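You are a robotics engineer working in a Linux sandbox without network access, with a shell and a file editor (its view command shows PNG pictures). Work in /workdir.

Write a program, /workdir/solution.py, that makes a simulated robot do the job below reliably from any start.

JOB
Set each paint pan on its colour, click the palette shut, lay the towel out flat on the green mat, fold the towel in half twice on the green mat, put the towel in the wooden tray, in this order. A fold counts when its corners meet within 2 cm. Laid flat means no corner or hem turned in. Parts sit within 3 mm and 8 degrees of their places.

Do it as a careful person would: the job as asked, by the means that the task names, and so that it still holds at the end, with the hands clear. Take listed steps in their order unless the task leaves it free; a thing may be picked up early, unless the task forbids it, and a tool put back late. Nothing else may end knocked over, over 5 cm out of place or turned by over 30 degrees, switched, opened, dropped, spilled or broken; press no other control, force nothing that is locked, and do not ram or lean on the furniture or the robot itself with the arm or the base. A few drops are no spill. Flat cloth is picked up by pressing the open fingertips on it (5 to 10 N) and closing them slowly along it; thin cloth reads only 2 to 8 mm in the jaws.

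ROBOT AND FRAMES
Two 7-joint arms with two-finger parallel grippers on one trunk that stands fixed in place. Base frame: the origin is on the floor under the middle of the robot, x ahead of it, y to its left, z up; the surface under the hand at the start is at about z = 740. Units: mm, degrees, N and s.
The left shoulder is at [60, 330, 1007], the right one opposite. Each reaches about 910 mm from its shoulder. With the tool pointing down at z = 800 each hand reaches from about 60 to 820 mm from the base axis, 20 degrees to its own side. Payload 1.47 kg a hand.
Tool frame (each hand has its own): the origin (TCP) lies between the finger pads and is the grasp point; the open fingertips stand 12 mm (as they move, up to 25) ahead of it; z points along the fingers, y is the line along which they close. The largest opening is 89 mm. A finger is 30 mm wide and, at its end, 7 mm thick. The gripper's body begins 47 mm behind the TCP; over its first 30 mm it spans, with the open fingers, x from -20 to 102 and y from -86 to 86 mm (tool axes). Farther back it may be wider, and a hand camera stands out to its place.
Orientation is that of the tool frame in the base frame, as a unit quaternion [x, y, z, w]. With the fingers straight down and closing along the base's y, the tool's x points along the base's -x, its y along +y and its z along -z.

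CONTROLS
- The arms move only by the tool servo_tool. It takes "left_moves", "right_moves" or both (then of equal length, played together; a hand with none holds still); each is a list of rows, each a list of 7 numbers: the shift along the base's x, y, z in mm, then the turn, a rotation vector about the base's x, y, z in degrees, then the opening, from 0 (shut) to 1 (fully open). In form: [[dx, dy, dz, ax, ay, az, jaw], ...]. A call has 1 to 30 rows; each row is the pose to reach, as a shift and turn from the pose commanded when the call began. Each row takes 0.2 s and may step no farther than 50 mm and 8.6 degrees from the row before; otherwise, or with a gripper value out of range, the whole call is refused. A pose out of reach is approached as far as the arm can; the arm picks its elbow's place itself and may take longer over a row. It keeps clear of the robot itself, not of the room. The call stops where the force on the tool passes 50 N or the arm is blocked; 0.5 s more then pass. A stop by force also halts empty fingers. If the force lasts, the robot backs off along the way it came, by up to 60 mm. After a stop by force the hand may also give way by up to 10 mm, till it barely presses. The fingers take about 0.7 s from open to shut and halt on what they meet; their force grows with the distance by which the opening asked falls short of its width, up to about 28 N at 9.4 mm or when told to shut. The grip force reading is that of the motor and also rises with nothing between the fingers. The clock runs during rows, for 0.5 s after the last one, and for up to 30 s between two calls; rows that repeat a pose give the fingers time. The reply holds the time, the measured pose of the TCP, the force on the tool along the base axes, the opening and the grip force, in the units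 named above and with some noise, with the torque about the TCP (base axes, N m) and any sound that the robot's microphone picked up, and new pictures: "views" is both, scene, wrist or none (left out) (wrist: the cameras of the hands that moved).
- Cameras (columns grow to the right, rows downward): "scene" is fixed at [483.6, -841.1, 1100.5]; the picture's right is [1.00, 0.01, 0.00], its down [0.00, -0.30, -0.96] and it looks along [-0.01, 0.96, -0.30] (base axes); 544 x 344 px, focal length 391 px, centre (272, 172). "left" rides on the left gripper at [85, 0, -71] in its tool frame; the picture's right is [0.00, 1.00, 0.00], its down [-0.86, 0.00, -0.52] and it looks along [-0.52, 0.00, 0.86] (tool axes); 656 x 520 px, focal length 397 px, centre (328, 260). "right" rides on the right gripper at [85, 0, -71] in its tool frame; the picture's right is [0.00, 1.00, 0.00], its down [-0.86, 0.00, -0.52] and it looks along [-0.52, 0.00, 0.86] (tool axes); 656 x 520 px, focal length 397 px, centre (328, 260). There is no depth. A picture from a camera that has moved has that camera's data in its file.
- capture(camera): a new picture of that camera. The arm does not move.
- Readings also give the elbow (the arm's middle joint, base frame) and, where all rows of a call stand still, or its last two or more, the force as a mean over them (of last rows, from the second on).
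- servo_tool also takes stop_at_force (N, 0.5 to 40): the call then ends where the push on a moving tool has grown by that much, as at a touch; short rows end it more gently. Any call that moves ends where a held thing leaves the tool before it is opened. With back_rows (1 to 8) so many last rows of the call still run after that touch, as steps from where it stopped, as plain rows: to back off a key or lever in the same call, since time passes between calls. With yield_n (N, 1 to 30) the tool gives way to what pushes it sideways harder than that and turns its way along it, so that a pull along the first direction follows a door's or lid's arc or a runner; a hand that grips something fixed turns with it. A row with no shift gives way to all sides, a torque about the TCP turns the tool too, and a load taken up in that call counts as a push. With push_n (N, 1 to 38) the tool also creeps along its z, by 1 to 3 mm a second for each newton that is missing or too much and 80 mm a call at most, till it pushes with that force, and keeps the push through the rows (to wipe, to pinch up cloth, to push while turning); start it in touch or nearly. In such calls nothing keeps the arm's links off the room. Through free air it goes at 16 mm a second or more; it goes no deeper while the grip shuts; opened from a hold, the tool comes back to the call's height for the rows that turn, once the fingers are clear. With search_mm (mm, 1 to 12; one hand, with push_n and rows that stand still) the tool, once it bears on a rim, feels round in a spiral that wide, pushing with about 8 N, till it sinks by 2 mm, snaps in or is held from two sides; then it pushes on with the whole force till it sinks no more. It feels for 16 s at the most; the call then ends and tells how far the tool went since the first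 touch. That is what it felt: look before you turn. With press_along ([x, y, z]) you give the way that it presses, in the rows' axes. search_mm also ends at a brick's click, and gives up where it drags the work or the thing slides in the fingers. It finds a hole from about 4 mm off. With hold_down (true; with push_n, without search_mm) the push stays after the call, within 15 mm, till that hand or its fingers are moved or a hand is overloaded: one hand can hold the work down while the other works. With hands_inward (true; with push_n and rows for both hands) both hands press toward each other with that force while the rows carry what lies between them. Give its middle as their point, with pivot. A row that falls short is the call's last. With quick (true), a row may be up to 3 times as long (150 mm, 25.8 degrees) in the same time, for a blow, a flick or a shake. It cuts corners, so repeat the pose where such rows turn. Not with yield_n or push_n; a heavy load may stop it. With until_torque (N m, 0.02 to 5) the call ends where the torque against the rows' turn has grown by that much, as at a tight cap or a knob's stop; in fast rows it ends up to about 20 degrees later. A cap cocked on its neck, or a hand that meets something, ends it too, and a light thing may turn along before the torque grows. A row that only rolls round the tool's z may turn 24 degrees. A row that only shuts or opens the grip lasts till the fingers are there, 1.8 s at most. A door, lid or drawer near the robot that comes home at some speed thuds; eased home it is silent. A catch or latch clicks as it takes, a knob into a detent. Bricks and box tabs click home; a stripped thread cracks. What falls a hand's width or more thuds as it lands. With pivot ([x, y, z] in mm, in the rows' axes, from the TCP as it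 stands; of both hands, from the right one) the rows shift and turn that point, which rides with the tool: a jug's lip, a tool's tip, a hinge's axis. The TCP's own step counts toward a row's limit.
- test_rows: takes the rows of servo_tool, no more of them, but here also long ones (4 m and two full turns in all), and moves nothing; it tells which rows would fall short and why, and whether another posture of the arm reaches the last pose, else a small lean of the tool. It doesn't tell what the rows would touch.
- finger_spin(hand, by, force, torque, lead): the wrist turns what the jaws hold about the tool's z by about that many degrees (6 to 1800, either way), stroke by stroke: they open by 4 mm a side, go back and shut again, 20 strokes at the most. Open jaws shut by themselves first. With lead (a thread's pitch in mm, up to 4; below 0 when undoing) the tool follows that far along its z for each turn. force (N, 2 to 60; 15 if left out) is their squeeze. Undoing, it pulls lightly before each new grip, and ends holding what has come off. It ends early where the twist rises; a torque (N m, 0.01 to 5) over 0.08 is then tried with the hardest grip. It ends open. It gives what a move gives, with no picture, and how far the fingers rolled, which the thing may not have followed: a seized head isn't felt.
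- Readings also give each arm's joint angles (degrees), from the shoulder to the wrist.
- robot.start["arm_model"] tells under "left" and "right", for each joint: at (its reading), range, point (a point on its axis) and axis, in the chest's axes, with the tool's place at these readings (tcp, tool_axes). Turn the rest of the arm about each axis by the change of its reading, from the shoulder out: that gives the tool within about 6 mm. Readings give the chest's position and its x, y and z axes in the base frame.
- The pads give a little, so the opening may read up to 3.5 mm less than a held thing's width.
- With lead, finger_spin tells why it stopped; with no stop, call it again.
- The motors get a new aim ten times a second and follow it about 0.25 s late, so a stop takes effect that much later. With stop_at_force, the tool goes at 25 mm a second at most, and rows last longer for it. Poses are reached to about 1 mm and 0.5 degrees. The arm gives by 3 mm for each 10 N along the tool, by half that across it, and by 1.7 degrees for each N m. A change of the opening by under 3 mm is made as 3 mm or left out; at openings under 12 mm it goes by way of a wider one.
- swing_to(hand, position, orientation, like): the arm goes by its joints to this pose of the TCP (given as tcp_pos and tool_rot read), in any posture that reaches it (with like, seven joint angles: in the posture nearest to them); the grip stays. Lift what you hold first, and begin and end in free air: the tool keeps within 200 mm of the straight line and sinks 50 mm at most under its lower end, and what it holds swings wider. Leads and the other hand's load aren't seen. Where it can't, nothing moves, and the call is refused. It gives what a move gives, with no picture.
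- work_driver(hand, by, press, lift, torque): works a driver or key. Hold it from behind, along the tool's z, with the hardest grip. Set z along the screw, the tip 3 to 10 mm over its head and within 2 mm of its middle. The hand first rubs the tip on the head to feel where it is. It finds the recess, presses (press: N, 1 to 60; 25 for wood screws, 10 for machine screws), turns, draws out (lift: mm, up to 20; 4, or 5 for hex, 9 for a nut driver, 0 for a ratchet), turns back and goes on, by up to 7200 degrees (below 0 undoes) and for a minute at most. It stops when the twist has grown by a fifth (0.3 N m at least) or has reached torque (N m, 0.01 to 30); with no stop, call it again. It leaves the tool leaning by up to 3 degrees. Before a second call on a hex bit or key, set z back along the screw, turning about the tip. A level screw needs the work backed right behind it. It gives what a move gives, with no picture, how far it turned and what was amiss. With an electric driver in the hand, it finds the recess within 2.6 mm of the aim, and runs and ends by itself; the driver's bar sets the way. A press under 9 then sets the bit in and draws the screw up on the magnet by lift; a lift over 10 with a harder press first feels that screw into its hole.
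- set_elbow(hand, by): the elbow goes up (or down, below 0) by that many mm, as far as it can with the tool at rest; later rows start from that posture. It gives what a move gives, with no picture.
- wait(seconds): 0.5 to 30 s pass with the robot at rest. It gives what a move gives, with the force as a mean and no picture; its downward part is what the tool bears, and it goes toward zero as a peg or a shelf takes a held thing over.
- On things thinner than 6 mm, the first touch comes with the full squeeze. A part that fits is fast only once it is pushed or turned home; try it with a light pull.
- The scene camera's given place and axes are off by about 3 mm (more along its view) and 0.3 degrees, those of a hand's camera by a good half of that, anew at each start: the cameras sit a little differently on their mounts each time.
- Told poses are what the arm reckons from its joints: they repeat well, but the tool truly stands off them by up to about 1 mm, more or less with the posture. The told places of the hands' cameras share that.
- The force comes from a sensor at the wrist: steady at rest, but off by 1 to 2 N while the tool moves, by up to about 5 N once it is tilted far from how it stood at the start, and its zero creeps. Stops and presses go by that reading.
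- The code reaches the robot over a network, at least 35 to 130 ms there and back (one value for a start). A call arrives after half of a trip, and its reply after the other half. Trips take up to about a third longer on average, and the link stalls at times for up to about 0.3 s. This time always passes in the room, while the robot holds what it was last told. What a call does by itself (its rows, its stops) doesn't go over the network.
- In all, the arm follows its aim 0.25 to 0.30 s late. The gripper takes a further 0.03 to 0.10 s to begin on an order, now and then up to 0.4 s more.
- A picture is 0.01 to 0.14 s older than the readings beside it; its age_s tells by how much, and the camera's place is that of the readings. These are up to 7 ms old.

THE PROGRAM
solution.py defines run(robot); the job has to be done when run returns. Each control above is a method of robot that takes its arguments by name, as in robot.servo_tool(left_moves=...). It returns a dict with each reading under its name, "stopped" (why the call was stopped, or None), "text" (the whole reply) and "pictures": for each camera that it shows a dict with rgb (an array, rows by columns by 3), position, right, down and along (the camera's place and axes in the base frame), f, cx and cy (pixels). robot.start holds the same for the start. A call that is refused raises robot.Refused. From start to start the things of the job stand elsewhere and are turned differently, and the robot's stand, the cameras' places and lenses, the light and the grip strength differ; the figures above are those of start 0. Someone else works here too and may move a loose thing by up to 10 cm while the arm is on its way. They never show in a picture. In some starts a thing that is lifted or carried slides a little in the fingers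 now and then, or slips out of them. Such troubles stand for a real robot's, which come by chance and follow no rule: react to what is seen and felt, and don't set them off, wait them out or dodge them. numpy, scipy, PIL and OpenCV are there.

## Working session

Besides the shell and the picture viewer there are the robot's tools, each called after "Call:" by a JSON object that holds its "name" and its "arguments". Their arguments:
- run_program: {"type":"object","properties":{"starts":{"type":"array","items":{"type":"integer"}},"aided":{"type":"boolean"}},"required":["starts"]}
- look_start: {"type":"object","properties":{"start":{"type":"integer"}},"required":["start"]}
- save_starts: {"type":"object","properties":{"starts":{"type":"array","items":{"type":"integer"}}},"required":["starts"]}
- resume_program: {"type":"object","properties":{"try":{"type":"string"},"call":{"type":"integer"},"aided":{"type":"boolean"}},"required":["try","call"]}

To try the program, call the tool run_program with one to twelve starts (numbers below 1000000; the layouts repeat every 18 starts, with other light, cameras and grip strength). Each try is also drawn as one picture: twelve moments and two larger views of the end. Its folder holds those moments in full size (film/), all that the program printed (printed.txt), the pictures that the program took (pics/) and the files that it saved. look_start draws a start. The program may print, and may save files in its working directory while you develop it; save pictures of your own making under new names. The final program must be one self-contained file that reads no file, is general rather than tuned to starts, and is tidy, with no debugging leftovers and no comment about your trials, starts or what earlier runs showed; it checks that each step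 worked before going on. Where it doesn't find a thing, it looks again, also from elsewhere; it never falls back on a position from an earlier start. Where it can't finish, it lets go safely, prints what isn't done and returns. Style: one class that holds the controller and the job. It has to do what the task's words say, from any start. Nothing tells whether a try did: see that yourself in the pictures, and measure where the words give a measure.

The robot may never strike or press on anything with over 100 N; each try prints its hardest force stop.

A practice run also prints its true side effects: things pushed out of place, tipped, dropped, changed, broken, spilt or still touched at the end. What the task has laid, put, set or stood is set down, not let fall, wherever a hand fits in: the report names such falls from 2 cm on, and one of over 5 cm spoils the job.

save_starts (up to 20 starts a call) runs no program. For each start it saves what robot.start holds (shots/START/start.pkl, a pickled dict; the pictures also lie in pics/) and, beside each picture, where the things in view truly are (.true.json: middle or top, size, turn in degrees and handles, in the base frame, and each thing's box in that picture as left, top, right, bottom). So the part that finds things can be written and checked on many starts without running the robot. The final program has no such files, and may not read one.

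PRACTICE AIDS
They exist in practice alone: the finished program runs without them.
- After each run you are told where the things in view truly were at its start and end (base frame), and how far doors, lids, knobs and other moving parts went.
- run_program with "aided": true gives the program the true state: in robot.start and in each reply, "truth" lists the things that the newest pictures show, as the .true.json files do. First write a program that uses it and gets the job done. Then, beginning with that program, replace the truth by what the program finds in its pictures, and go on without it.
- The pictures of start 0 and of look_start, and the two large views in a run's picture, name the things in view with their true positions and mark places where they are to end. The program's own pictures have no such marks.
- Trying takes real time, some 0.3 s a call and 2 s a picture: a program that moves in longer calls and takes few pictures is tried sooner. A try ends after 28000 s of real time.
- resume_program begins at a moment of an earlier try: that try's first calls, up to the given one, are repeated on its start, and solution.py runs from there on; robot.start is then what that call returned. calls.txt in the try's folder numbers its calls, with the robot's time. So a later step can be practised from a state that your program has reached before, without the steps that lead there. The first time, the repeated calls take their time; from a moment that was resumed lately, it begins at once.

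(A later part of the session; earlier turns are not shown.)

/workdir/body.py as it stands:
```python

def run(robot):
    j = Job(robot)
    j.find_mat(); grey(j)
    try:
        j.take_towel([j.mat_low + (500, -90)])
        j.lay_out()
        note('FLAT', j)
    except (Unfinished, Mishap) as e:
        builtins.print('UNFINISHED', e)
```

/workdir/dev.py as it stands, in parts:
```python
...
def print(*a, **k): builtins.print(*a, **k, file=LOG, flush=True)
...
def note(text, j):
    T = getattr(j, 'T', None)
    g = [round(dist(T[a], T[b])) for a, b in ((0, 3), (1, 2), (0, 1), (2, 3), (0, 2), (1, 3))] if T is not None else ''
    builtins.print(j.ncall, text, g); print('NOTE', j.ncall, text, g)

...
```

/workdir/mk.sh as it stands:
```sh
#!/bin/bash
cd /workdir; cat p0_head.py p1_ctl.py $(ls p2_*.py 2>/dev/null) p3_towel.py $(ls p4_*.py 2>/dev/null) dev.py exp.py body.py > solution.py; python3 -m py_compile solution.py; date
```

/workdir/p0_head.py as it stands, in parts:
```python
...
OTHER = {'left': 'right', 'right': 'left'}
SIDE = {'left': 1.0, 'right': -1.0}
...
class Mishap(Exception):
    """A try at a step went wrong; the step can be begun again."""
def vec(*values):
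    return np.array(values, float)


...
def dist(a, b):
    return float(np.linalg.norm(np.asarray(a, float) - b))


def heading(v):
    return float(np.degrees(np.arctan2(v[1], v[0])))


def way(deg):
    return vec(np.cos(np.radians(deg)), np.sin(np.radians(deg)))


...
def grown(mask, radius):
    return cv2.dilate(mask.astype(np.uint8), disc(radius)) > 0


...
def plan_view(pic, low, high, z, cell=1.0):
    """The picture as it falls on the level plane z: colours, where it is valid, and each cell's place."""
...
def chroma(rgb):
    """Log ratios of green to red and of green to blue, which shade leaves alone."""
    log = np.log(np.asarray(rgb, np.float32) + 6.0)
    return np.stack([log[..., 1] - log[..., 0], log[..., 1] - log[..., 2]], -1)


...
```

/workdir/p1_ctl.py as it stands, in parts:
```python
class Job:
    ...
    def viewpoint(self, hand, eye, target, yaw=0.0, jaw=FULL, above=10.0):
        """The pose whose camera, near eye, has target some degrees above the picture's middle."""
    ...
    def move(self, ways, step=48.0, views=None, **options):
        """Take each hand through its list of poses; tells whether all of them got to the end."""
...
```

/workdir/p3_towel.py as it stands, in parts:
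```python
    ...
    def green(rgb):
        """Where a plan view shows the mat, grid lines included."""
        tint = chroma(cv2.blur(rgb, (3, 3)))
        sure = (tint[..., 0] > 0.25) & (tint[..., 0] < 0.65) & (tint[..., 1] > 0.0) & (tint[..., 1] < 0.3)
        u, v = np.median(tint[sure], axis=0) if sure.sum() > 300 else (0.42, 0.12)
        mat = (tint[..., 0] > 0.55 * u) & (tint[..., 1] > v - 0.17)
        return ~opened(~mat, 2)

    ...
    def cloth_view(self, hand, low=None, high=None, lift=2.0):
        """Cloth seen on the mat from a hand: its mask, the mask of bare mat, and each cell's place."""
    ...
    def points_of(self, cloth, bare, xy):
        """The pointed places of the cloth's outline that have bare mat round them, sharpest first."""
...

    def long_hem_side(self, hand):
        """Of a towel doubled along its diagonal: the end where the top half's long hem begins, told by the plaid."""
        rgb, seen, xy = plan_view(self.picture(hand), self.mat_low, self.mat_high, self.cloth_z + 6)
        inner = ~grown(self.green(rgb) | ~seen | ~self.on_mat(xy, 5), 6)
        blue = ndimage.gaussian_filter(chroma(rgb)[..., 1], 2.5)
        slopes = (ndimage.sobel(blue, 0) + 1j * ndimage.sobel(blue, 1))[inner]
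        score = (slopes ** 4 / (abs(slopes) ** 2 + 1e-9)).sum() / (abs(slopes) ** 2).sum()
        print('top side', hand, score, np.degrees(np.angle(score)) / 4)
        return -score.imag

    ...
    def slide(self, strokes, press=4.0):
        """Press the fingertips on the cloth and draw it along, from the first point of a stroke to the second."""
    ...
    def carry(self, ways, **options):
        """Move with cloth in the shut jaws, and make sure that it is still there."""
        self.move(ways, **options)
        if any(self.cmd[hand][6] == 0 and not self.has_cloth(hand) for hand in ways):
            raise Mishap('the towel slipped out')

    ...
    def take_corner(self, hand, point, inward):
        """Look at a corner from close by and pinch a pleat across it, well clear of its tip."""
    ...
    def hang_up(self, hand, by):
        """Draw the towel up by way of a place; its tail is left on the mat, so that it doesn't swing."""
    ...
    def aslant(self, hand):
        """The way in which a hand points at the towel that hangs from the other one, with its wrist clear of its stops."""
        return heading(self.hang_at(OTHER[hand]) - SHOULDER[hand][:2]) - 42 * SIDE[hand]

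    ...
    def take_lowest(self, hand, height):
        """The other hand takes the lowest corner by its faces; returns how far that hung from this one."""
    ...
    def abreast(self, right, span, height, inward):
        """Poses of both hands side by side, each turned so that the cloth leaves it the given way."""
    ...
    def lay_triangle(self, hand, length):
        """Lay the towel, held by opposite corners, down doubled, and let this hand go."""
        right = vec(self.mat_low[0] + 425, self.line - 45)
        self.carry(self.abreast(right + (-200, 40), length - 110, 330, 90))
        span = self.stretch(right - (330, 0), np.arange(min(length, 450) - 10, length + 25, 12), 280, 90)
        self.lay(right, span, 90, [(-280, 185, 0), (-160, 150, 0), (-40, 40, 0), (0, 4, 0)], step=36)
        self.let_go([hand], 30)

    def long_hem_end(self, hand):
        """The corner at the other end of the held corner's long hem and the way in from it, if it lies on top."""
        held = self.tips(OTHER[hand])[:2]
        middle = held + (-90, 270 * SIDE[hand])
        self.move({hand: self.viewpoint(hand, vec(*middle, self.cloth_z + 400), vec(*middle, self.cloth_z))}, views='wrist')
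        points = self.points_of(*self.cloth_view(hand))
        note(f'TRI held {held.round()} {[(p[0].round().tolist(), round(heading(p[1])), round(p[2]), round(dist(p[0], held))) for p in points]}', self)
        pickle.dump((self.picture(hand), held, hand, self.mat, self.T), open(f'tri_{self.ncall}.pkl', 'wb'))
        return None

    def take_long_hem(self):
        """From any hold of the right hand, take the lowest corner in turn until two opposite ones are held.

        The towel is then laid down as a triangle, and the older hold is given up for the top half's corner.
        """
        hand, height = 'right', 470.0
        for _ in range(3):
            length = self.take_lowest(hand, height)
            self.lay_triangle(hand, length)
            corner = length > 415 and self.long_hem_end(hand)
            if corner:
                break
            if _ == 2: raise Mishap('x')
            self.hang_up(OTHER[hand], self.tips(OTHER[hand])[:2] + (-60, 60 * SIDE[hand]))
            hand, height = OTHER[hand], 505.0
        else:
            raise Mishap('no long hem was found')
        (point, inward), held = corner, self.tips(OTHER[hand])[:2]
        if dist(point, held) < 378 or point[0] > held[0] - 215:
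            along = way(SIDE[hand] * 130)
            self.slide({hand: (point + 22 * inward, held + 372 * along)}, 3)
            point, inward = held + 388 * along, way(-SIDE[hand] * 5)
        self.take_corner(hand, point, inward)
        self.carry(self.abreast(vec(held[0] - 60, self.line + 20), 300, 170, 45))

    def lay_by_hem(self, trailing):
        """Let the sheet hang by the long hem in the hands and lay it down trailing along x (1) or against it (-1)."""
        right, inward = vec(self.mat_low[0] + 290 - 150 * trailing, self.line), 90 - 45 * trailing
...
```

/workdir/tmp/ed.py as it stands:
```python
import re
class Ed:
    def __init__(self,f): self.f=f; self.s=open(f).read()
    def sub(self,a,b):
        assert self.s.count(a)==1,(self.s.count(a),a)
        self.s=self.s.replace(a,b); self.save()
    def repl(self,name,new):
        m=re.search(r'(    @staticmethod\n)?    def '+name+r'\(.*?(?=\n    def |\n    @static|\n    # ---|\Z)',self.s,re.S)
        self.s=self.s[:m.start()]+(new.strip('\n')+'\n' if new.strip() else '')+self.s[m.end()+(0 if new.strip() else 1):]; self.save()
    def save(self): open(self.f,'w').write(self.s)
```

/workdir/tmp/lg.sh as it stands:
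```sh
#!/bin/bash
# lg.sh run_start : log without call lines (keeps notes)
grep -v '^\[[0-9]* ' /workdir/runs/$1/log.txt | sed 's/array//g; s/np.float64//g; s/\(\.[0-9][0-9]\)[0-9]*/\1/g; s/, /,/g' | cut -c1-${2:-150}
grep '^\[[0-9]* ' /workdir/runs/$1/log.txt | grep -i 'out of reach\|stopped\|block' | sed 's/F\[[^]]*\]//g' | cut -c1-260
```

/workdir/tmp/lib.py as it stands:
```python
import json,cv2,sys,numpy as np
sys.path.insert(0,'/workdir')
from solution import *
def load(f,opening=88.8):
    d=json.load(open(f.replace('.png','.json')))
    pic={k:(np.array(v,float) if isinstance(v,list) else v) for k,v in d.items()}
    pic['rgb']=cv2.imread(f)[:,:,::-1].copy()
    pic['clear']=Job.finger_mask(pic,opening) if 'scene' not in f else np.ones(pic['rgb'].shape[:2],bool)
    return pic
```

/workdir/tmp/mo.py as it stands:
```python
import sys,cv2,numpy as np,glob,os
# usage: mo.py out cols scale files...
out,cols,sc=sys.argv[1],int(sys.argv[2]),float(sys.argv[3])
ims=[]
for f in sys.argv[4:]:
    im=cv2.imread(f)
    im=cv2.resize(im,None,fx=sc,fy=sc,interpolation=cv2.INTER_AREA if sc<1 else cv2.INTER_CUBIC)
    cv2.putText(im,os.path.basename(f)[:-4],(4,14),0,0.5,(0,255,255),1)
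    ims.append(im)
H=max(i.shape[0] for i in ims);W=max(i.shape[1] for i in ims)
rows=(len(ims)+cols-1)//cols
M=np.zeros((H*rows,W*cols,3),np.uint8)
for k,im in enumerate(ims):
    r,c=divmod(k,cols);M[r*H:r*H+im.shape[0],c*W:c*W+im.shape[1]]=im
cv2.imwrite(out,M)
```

Call:
{"name": "run_program", "arguments": {"starts": [0,8,17,5], "aided": true}}

```text
start 0: the program ran to its end; ended at 160 s after 64 calls; force stops 0; side effects: paint towel is still touched; picture: runs/063_start0/film.png
truly, at the start (base frame, mm): pocket palette middle [465.0, -110.0, 745.0], turned -90.0 degrees; paint pan middle [521.0, -86.0, 747.0], turned -2.0 degrees; paint pan middle [461.0, -230.0, 747.0], turned 122.0 degrees; paint pan middle [640.0, -126.0, 747.0], turned -105.0 degrees; paint pan middle [531.0, -196.0, 747.0], turned -78.0 degrees; paint pan middle [614.0, -45.0, 747.0], turned 100.0 degrees; paint pan middle [585.0, -139.0, 747.0], turned -96.0 degrees; paint pan middle [679.0, -187.0, 747.0], turned -143.0 degrees; palette lid middle [585.0, -259.0, 750.0], turned -178.0 degrees; towel middle [754.0, -119.0, 758.0], its own corners [[761.0, -69.0, 754.0], [821.0, -216.0, 741.0], [757.0, -147.0, 772.0], [662.0, -9.0, 741.0]], 26% lying open; green mat top [490.0, 305.0, 742.0], turned 90.0 degrees; cloth tray top [318.0, -150.0, 745.0], turned -90.0 degrees; wooden tray middle [318.0, -150.0, 752.0], turned -90.0 degrees
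truly, at the end (base frame, mm): pocket palette middle [465.0, -110.0, 745.0], turned -90.0 degrees; paint pan middle [521.0, -86.0, 747.0], turned -2.0 degrees; paint pan middle [461.0, -230.0, 747.0], turned 122.0 degrees; paint pan middle [640.0, -126.0, 747.0], turned -105.0 degrees; paint pan middle [531.0, -196.0, 747.0], turned -78.0 degrees; paint pan middle [613.0, -45.0, 747.0], turned 100.0 degrees; paint pan middle [585.0, -139.0, 747.0], turned -96.0 degrees; paint pan middle [679.0, -187.0, 747.0], turned -143.0 degrees; palette lid middle [585.0, -259.0, 750.0], turned -178.0 degrees; towel middle [574.0, 281.0, 750.0], its own corners [[442.0, 203.0, 748.0], [617.0, 516.0, 776.0], [413.0, 353.0, 743.0], [642.0, 45.0, 750.0]], 54% lying open; green mat top [490.0, 305.0, 742.0], turned 90.0 degrees; cloth tray top [318.0, -150.0, 745.0], turned -90.0 degrees; folded t-shirt middle [510.0, 762.0, 771.0], turned -89.0 degrees; folded t-shirt middle [518.0, 767.0, 750.0], turned -91.0 degrees; craft basket middle [765.0, 795.0, 775.0], turned -90.0 degrees; stamped t-shirt middle [769.0, 803.0, 781.0], its own corners (two of the hem, then the upper outer ends) [[689.0, 815.0, 745.0], [773.0, 830.0, 745.0], [790.0, 702.0, 745.0], [715.0, 879.0, 746.0]], the middle of its top edge [852.0, 734.0, 746.0], 16% lying open
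16 TIP [450. 206. 819.] err [-13.  21.  10.] L 410 off -21 tw 0 [217, 156, 223, 332, 122, 413]
18 BITE left 2.0 [217, 156, 223, 332, 122, 413]
32 TIP [430. 182. 817.] err [-3.  5.  0.] L 451 off -54 tw 0 [74, 198, 389, 283, 214, 454]
36 TIP [459. 144. 817.] err [-2.  4. -0.] L 452 off -26 tw 50 [77, 196, 390, 288, 217, 456]
38 BITE right 2.0 [77, 196, 390, 288, 217, 456]
45 TRI held [617.  38.] [([619.0, 506.0], -77, 90, 468), ([420.0, 179.0], 13, 93, 242), ([605.0, 20.0], 43, 108, 22), ([689.0, 452.0], -158, 133, 420)] [254, 189, 384, 345, 195, 489]
54 TIP [452. 163. 788.] err [-3.  0. -1.] L 473 off -26 tw 0 [277, 161, 244, 371, 119, 494]
56 BITE left 2.0 [277, 161, 244, 371, 119, 494]
64 TRI held [617. 511.] [([602.0, 551.0], -41, 90, 43), ([646.0, 45.0], 101, 86, 467), ([439.0, 206.0], 8, 93, 353), ([412.0, 356.0], -9, 97, 257)] [255, 263, 360, 384, 153, 472]
UNFINISHED x

start 8: the program ran to its end; ended at 204 s after 92 calls; force stops 0; side effects: paint towel is still touched; picture: runs/063_start8/film.png
truly, at the start (base frame, mm): pocket palette middle [465.0, -260.0, 745.0], turned -90.0 degrees; paint pan middle [522.0, -208.0, 747.0], turned -89.0 degrees; paint pan middle [529.0, -255.0, 747.0], turned 24.0 degrees; paint pan middle [636.0, -307.0, 747.0], turned -73.0 degrees; paint pan middle [706.0, -352.0, 747.0], turned 116.0 degrees; paint pan middle [577.0, -216.0, 747.0], turned 101.0 degrees; paint pan middle [600.0, -167.0, 747.0], turned -162.0 degrees; paint pan middle [585.0, -324.0, 747.0], turned -102.0 degrees; palette lid middle [568.0, -400.0, 750.0], turned 0.0 degrees; towel middle [759.0, -222.0, 757.0], its own corners [[765.0, -195.0, 741.0], [840.0, -308.0, 742.0], [755.0, -219.0, 781.0], [662.0, -131.0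, 743.0]], 26% lying open; green mat top [490.0, 155.0, 742.0], turned 90.0 degrees; cloth tray top [318.0, -300.0, 745.0], turned -90.0 degrees; wooden tray middle [318.0, -300.0, 752.0], turned -90.0 degrees
truly, at the end (base frame, mm): pocket palette middle [465.0, -260.0, 745.0], turned -90.0 degrees; paint pan middle [522.0, -208.0, 747.0], turned -89.0 degrees; paint pan middle [529.0, -255.0, 747.0], turned 24.0 degrees; paint pan middle [636.0, -307.0, 747.0], turned -73.0 degrees; paint pan middle [706.0, -352.0, 747.0], turned 116.0 degrees; paint pan middle [577.0, -216.0, 747.0], turned 101.0 degrees; paint pan middle [600.0, -167.0, 747.0], turned -162.0 degrees; paint pan middle [585.0, -324.0, 747.0], turned -102.0 degrees; palette lid middle [568.0, -400.0, 750.0], turned 0.0 degrees; towel middle [568.0, 207.0, 749.0], its own corners [[509.0, 200.0, 746.0], [617.0, 448.0, 760.0], [398.0, 286.0, 745.0], [618.0, -24.0, 747.0]], 52% lying open; green mat top [490.0, 155.0, 742.0], turned 90.0 degrees; stamp holder middle [325.0, 615.0, 750.0], turned -90.0 degrees; fabric stamp middle [242.0, 515.0, 766.0], turned -76.0 degrees; fabric stamp middle [242.0, 580.0, 766.0], turned -83.0 degrees
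17 TIP [503.  74. 791.] err [ 1. -8. -7.] L 442 off -86 tw 0 [208, 145, 220, 321, 116, 402]
24 TIP [526. 104. 797.] err [ 2.  1. -3.] L 430 off -68 tw 50 [206, 145, 220, 320, 118, 401]
26 BITE left 1.9 [206, 145, 220, 320, 118, 401]
33 TRI held [617. 419.] [([644.0, 439.0], -148, 70, 33), ([408.0, 237.0], -6, 95, 278), ([642.0, -37.0], 132, 92, 457), ([409.0, 125.0], 6, 97, 361)] [263, 282, 366, 347, 113, 467]
40 TIP [472.  62. 798.] err [ 5. -8.  9.] L 472 off 52 tw 0 [184, 292, 367, 185, 128, 472]
47 TIP [428. 113. 787.] err [-2.  5. -0.] L 481 off 88 tw -50 [181, 290, 369, 186, 134, 474]
49 BITE right 1.6 [181, 290, 369, 186, 134, 474]
59 TRI held [617. -25.] [([641.0, 439.0], -110, 56, 464), ([426.0, 251.0], -3, 93, 335), ([604.0, -59.0], 39, 91, 37), ([420.0, 125.0], 11, 95, 247)] [260, 279, 378, 350, 125, 480]
72 TIP [423.  52. 792.] err [ 0.  3. -3.] L 479 off -74 tw 0 [288, 164, 238, 372, 129, 494]
82 TIP [539.  48. 787.] err [1. 4. 3.] L 478 off -32 tw 50 [284, 161, 262, 378, 139, 497]
84 BITE left 1.9 [284, 161, 262, 378, 139, 497]
92 TRI held [617. 437.] [([630.0, 439.0], -121, 80, 13), ([617.0, -29.0], 101, 84, 466), ([397.0, 287.0], -12, 96, 267)] [249, 273, 271, 380, 140, 472]
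UNFINISHED x

start 17: the program ran to its end; ended at 195 s after 82 calls; force stops 0; side effects: paint towel is still touched; picture: runs/063_start17/film.png
truly, at the start (base frame, mm): pocket palette middle [465.0, -10.0, 745.0], turned -90.0 degrees; paint pan middle [554.0, 90.0, 747.0], turned 70.0 degrees; paint pan middle [619.0, 84.0, 747.0], turned -86.0 degrees; paint pan middle [592.0, -210.0, 747.0], turned -66.0 degrees; paint pan middle [634.0, -33.0, 747.0], turned 32.0 degrees; paint pan middle [531.0, 22.0, 747.0], turned 47.0 degrees; paint pan middle [610.0, 27.0, 747.0], turned -96.0 degrees; paint pan middle [581.0, -72.0, 747.0], turned -79.0 degrees; palette lid middle [562.0, -146.0, 750.0], turned 2.0 degrees; towel middle [758.0, 4.0, 759.0], its own corners [[744.0, 9.0, 741.0], [821.0, -92.0, 742.0], [775.0, -38.0, 787.0], [681.0, 112.0, 743.0]], 26% lying open; green mat top [490.0, 405.0, 742.0], turned 90.0 degrees; cloth tray top [318.0, -50.0, 745.0], turned -90.0 degrees; wooden tray middle [318.0, -50.0, 752.0], turned -90.0 degrees
truly, at the end (base frame, mm): pocket palette middle [465.0, -10.0, 745.0], turned -90.0 degrees; paint pan middle [554.0, 90.0, 747.0], turned 70.0 degrees; paint pan middle [619.0, 84.0, 747.0], turned -86.0 degrees; paint pan middle [592.0, -210.0, 747.0], turned -66.0 degrees; paint pan middle [634.0, -33.0, 747.0], turned 32.0 degrees; paint pan middle [531.0, 22.0, 747.0], turned 47.0 degrees; paint pan middle [610.0, 27.0, 747.0], turned -96.0 degrees; paint pan middle [581.0, -72.0, 747.0], turned -79.0 degrees; palette lid middle [562.0, -146.0, 750.0], turned 2.0 degrees; towel middle [598.0, 377.0, 750.0], its own corners [[412.0, 300.0, 748.0], [617.0, 623.0, 770.0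], [512.0, 437.0, 743.0], [658.0, 136.0, 745.0]], 62% lying open; green mat top [490.0, 405.0, 742.0], turned 90.0 degrees; cloth tray top [318.0, -50.0, 745.0], turned -90.0 degrees; folded t-shirt middle [510.0, 862.0, 771.0], turned -89.0 degrees; folded t-shirt middle [518.0, 867.0, 750.0], turned -91.0 degrees; craft basket middle [765.0, 895.0, 775.0], turned -90.0 degrees; stamped t-shirt middle [769.0, 903.0, 781.0], its own corners (two of the hem, then the upper outer ends) [[689.0, 915.0, 745.0], [773.0, 930.0, 745.0], [790.0, 802.0, 745.0], [715.0, 979.0, 746.0]], the middle of its top edge [852.0, 834.0, 746.0], 16% lying open
24 TIP [525. 315. 806.] err [-0. -1.  3.] L 417 off -22 tw 0 [225, 103, 175, 305, 127, 388]
26 BITE left 1.5 [225, 103, 175, 305, 127, 388]
31 TRI held [617. 541.] [([660.0, 583.0], -167, 67, 60), ([600.0, 589.0], -36, 88, 50), ([415.0, 381.0], -9, 94, 258), ([593.0, 132.0], 81, 110, 410)] [193, 268, 199, 264, 128, 371]
40 TIP [478. 238. 802.] err [-2.  8. -6.] L 466 off 89 tw 0 [184, 291, 374, 188, 138, 474]
45 TIP [439. 247. 819.] err [ 11. -20.  12.] L 450 off 75 tw -50 [183, 290, 372, 189, 140, 475]
47 BITE right 2.0 [183, 290, 372, 189, 140, 475]
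54 TRI held [617. 138.] [([648.0, 595.0], -108, 55, 458), ([442.0, 403.0], -3, 94, 318), ([407.0, 288.0], 7, 95, 258), ([640.0, 120.0], 133, 96, 29)] [276, 272, 380, 342, 120, 479]
72 TIP [474. 237. 781.] err [-1. -1.  0.] L 467 off -23 tw 0 [286, 144, 254, 380, 139, 490]
74 BITE left 1.5 [286, 144, 254, 380, 139, 490]
82 TRI held [617. 611.] [([580.0, 688.0], -19, 70, 85), ([706.0, 676.0], 168, 74, 110), ([410.0, 302.0], 8, 95, 372), ([658.0, 137.0], 109, 97, 476)] [296, 215, 383, 335, 170, 489]
UNFINISHED x

start 5: the program ran to its end; ended at 218 s after 99 calls; force stops 0; side effects: paint towel is still touched; picture: runs/063_start5/film.png
truly, at the start (base frame, mm): pocket palette middle [465.0, -110.0, 745.0], turned -90.0 degrees; paint pan middle [556.0, -48.0, 747.0], turned -87.0 degrees; paint pan middle [635.0, -132.0, 747.0], turned 30.0 degrees; paint pan middle [527.0, -91.0, 747.0], turned -128.0 degrees; paint pan middle [546.0, -147.0, 747.0], turned -32.0 degrees; paint pan middle [483.0, -249.0, 747.0], turned 70.0 degrees; paint pan middle [591.0, -7.0, 747.0], turned 81.0 degrees; paint pan middle [601.0, -190.0, 747.0], turned 18.0 degrees; palette lid middle [608.0, -281.0, 750.0], turned -7.0 degrees; towel middle [771.0, -118.0, 757.0], its own corners [[772.0, -103.0, 741.0], [857.0, -219.0, 754.0], [770.0, -67.0, 782.0], [685.0, -26.0, 742.0]], 25% lying open; green mat top [490.0, 305.0, 742.0], turned 90.0 degrees; cloth tray top [318.0, -150.0, 745.0], turned -90.0 degrees; wooden tray middle [318.0, -150.0, 752.0], turned -90.0 degrees
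truly, at the end (base frame, mm): pocket palette middle [465.0, -110.0, 745.0], turned -90.0 degrees; paint pan middle [556.0, -48.0, 747.0], turned -87.0 degrees; paint pan middle [635.0, -132.0, 747.0], turned 30.0 degrees; paint pan middle [527.0, -91.0, 747.0], turned -128.0 degrees; paint pan middle [546.0, -147.0, 747.0], turned -32.0 degrees; paint pan middle [483.0, -249.0, 747.0], turned 70.0 degrees; paint pan middle [591.0, -7.0, 747.0], turned 81.0 degrees; paint pan middle [601.0, -190.0, 747.0], turned 18.0 degrees; palette lid middle [608.0, -281.0, 750.0], turned -7.0 degrees; towel middle [594.0, 293.0, 752.0], its own corners [[582.0, 249.0, 743.0], [621.0, 527.0, 771.0], [423.0, 355.0, 743.0], [656.0, 59.0, 760.0]], 45% lying open; green mat top [490.0, 305.0, 742.0], turned 90.0 degrees; cloth tray top [318.0, -150.0, 745.0], turned -90.0 degrees; folded t-shirt middle [509.0, 762.0, 771.0], turned -89.0 degrees; craft basket middle [765.0, 795.0, 775.0], turned -90.0 degrees; stamp holder middle [325.0, 765.0, 750.0], turned -90.0 degrees; fabric stamp middle [242.0, 665.0, 766.0], turned -76.0 degrees
20 TIP [485. 315. 852.] err [-51. 144.  90.] L 330 off 60 tw 0 [215, 180, 191, 311, 118, 396]
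25 TIP [453. 191. 793.] err [-29.  36.  27.] L 369 off 85 tw -50 [208, 189, 191, 305, 124, 392]
27 BITE left 0.0 [208, 189, 191, 305, 124, 392]
37 TIP [553. 199. 807.] err [ 3. -3. -2.] L 406 off -9 tw 40 [212, 185, 190, 307, 121, 394]
39 BITE left 1.1 [212, 185, 190, 307, 121, 394]
55 TIP [443. 160. 803.] err [-7.  8. -4.] L 465 off 83 tw 0 [142, 289, 356, 201, 116, 465]
61 TIP [427. 194. 818.] err [  0. -18.  12.] L 451 off 57 tw -50 [141, 289, 358, 205, 121, 468]
63 BITE right 2.1 [141, 289, 358, 205, 121, 468]
71 TRI held [621.  36.] [([411.0, 329.0], -10, 96, 360), ([657.0, 493.0], -109, 96, 458), ([614.0, 18.0], 46, 110, 19)] [187, 297, 344, 388, 202, 485]
88 TIP [470. 157. 785.] err [ 5. -3. -5.] L 466 off -41 tw 0 [208, 113, 275, 396, 195, 473]
90 BITE left 1.5 [208, 113, 275, 396, 195, 473]
99 TRI held [621. 520.] [([660.0, 52.0], 114, 44, 469), ([653.0, 550.0], -158, 82, 44), ([421.0, 355.0], -9, 97, 259)] [205, 264, 282, 377, 191, 469]
UNFINISHED x
```

```bash
cd /workdir; for s in 0 8 17 5; do echo == $s; tmp/lg.sh 063_start$s 200 | grep  'PINCH\|reach' | cut -c1-230 | head -n 5; done; python3 tmp/mo.py tmp/m.png 4 0.56 $(for s in 0 8 17 5; do for f in runs/063_start$s/tri_*.pkl; do n=${f##*_}; n=${n%.pkl}; ls runs/063_start$s/v*_$n.png; done; done)
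```

```text
== 0
PINCH 46 [('right',2.8)]
== 8
PINCH 46 [('right',2.6)]
== 17
PINCH 46 [('right',0.0)]
PINCH 40 [('right',2.4)]
== 5
PINCH 46 [('right',8.0)]
[26 servo t=56.6 +2.4 real 7] l 367.6 275.9 945.1 137.1 39.4 -35.6 80.8  g0 q[-26,-58,14,176,76,56,76] r 486.5 216.7 1232.6 1.8 72 2.4 8.4  g19 q[79,21,-16,75,-66,60,86] left hand out of reach, approached as far as the arm can: ro
[28 servo t=59.4 +1.4 real 4] l 367.6 275.8 945 137.1 39.3 -35.7 19.9  g0 q[-26,-58,14,176,76,56,76] left hand out of reach, approached as far as the arm can: row 1 (row 1
```

View /workdir/tmp/m.png

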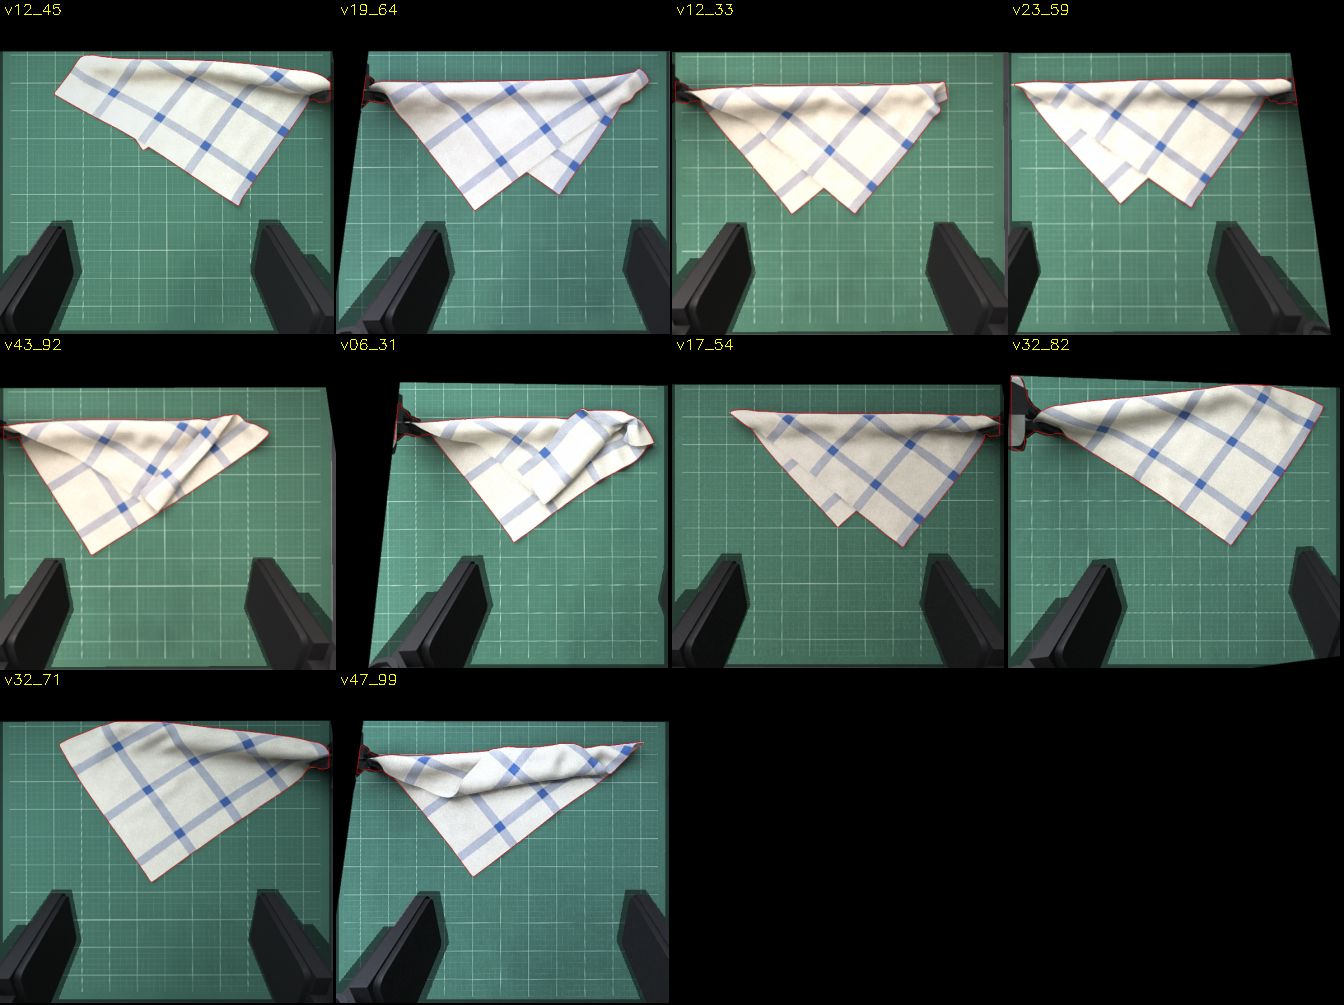

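```bash
cd /workdir && cat > tmp/top.py <<'E'
import sys; sys.path.insert(0,'tmp')
from lib import *
import glob,pickle
class J(Job):
    def __init__(s): pass
    def picture(s,h): return s.pic
    def show(s,*a): pass
for f in sorted(glob.glob('runs/06[3-9]_start*/tri_*.pkl')):
    j=J(); j.pic,held,hand,j.mat,T=pickle.load(open(f,'rb'))
    j.mat_low,j.mat_high=j.mat.min(0),j.mat.max(0); j.cloth_z=742.
    cloth,bare,xy=j.cloth_view(hand)
    rgb=plan_view(j.pic,j.mat_low,j.mat_high,744.)[0]
    tips=[p for p in j.points_of(cloth,bare,xy) if p[0][0]<held[0]-110]
    blue=ndimage.gaussian_filter(chroma(rgb)[...,1],2.0)
    g=ndimage.sobel(blue,0)+1j*ndimage.sobel(blue,1)
    F=g**4/(abs(g)**2+1e-9); inner=~grown(~cloth,7)
    def ori(c,r):
        m=inner&(np.linalg.norm(xy-c,axis=-1)<r); s=F[m].sum()/abs(F[m]).sum()
        return round(np.degrees(np.angle(s))/4%90),round(abs(s),2)
    if not tips: print(f,'none'); continue
    mid=np.mean([p[0] for p in tips],0)
    print(f[5:],hand,[(round(dist(p[0],held)),round(heading(p[1])+45),ori(p[0]+45*p[1],40)) for p in tips],'mid',ori(mid+(105,0),50),ori(mid+(115,0),70))
E
python3 tmp/top.py
```

```text
063_start0/tri_45.pkl left [(242, 58, (55, np.float32(0.44)))] mid (55, np.float32(0.48)) (56, np.float32(0.44))
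063_start0/tri_64.pkl right [(353, 53, (53, np.float32(0.41))), (257, 36, (37, np.float32(0.98)))] mid (35, np.float32(0.47)) (37, np.float32(0.44))
063_start17/tri_31.pkl right [(258, 36, (37, np.float32(0.91)))] mid (38, np.float32(0.53)) (42, np.float32(0.41))
063_start17/tri_54.pkl left [(318, 42, (46, np.float32(0.7))), (258, 52, (51, np.float32(0.44)))] mid (51, np.float32(0.45)) (51, np.float32(0.48))
063_start17/tri_82.pkl right [(372, 53, (53, np.float32(0.46)))] mid (54, np.float32(0.61)) (55, np.float32(0.45))
063_start5/tri_71.pkl left [(360, 35, (36, np.float32(0.99)))] mid (34, np.float32(0.64)) (35, np.float32(0.46))
063_start5/tri_99.pkl right [(259, 36, (37, np.float32(0.96)))] mid (36, np.float32(0.52)) (37, np.float32(0.43))
063_start8/tri_33.pkl right [(278, 39, (39, np.float32(0.7))), (361, 51, (48, np.float32(0.36)))] mid (49, np.float32(0.38)) (48, np.float32(0.41))
063_start8/tri_59.pkl left [(335, 42, (47, np.float32(0.54))), (247, 56, (54, np.float32(0.4)))] mid (54, np.float32(0.41)) (55, np.float32(0.45))
063_start8/tri_92.pkl right [(267, 33, (32, np.float32(0.98)))] mid (35, np.float32(0.53)) (33, np.float32(0.51))
```

```bash
cd /workdir && python3 - <<'E'
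import sys; sys.path.insert(0,'tmp')
from ed import *
e=Ed('p3_towel.py')
e.repl('long_hem_side','''
    def top_corner_side(self, hand, spot):
        """Of a towel doubled along its diagonal: the side that the top half's corner lies on, told by the plaid's slant."""
        rgb, seen, xy = plan_view(self.picture(hand), spot - 65, spot + 65, self.cloth_z + 4)
        inner = ~grown(self.green(rgb) | ~seen, 6) & (np.linalg.norm(xy - spot, axis=-1) < 55)
        blue = ndimage.gaussian_filter(chroma(rgb)[..., 1], 2.0)
        slopes = (ndimage.sobel(blue, 0) + 1j * ndimage.sobel(blue, 1))[inner]
        score = (slopes ** 4 / (abs(slopes) ** 2 + 1e-9)).sum()
        print('top side', hand, np.degrees(np.angle(score)) / 4 % 90)
        return 'right' if score.imag < 0 else 'left'
''')
e.sub("- 42 * SIDE[hand]","+ (-55 if hand == 'left' else 42)")
e.repl('long_hem_end','''
    def long_hem_end(self, hand):
        """Look at the triangle: the side of its top corner, and that corner if a long hem runs from it to the holding hand."""
        held = self.tips(OTHER[hand])[:2]
        middle = held + (-95, 235 * SIDE[hand])
        self.move({hand: self.viewpoint(hand, vec(*middle, self.cloth_z + 400), vec(*middle, self.cloth_z))}, views='wrist')
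        side = self.top_corner_side(hand, middle)
        points = self.points_of(*self.cloth_view(hand))
        note(f'TRI {hand} top {side} {[(round(held[0] - p[0][0]), round(heading(p[1])), round(p[2]), round(dist(p[0], held))) for p in points if p[0][0] < held[0] - 110]}', self)
        for point, inward, angle in points:
            if side == hand and point[0] < held[0] - 110 and 320 < dist(point, held) < 420 and 78 < angle < 112:
                return side, (point, inward)
        return side, None
''')
e.repl('take_long_hem','''
    def take_long_hem(self):
        """From any hold of the right hand, take the lowest corner in turn until two opposite ones are held.

        The towel is then laid down as a triangle, and one hand gives up its hold for the top half's corner.
        """
        holder, hand, height = 'right', 'right', 470.0
        for _ in range(7):
            length = self.take_lowest(holder, height)
            self.lay_triangle(hand, length)
            side, corner = self.long_hem_end(hand)
            holder, height = OTHER[hand], 505.0
            held = self.tips(holder)[:2]
            if corner and length > 400:
                break
            self.hang_up(holder, held + (-60, 60 * SIDE[hand]))
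            hand = holder if side == holder or length < 400 or _ % 2 else hand
        else:
            raise Mishap('no long hem was found')
        point, inward = corner
        if dist(point, held) < 378 or point[0] > held[0] - 215:
            along = way(SIDE[hand] * 130)
            self.slide({hand: (point + 22 * inward, held + 372 * along)}, 3)
            point, inward = held + 388 * along, way(-SIDE[hand] * 5)
        self.take_corner(hand, point, inward)
        self.carry(self.abreast(vec(held[0] - 60, self.line + 20), 300, 170, 45))
''')
E
./mk.sh
```

```text
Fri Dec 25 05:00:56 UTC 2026
```

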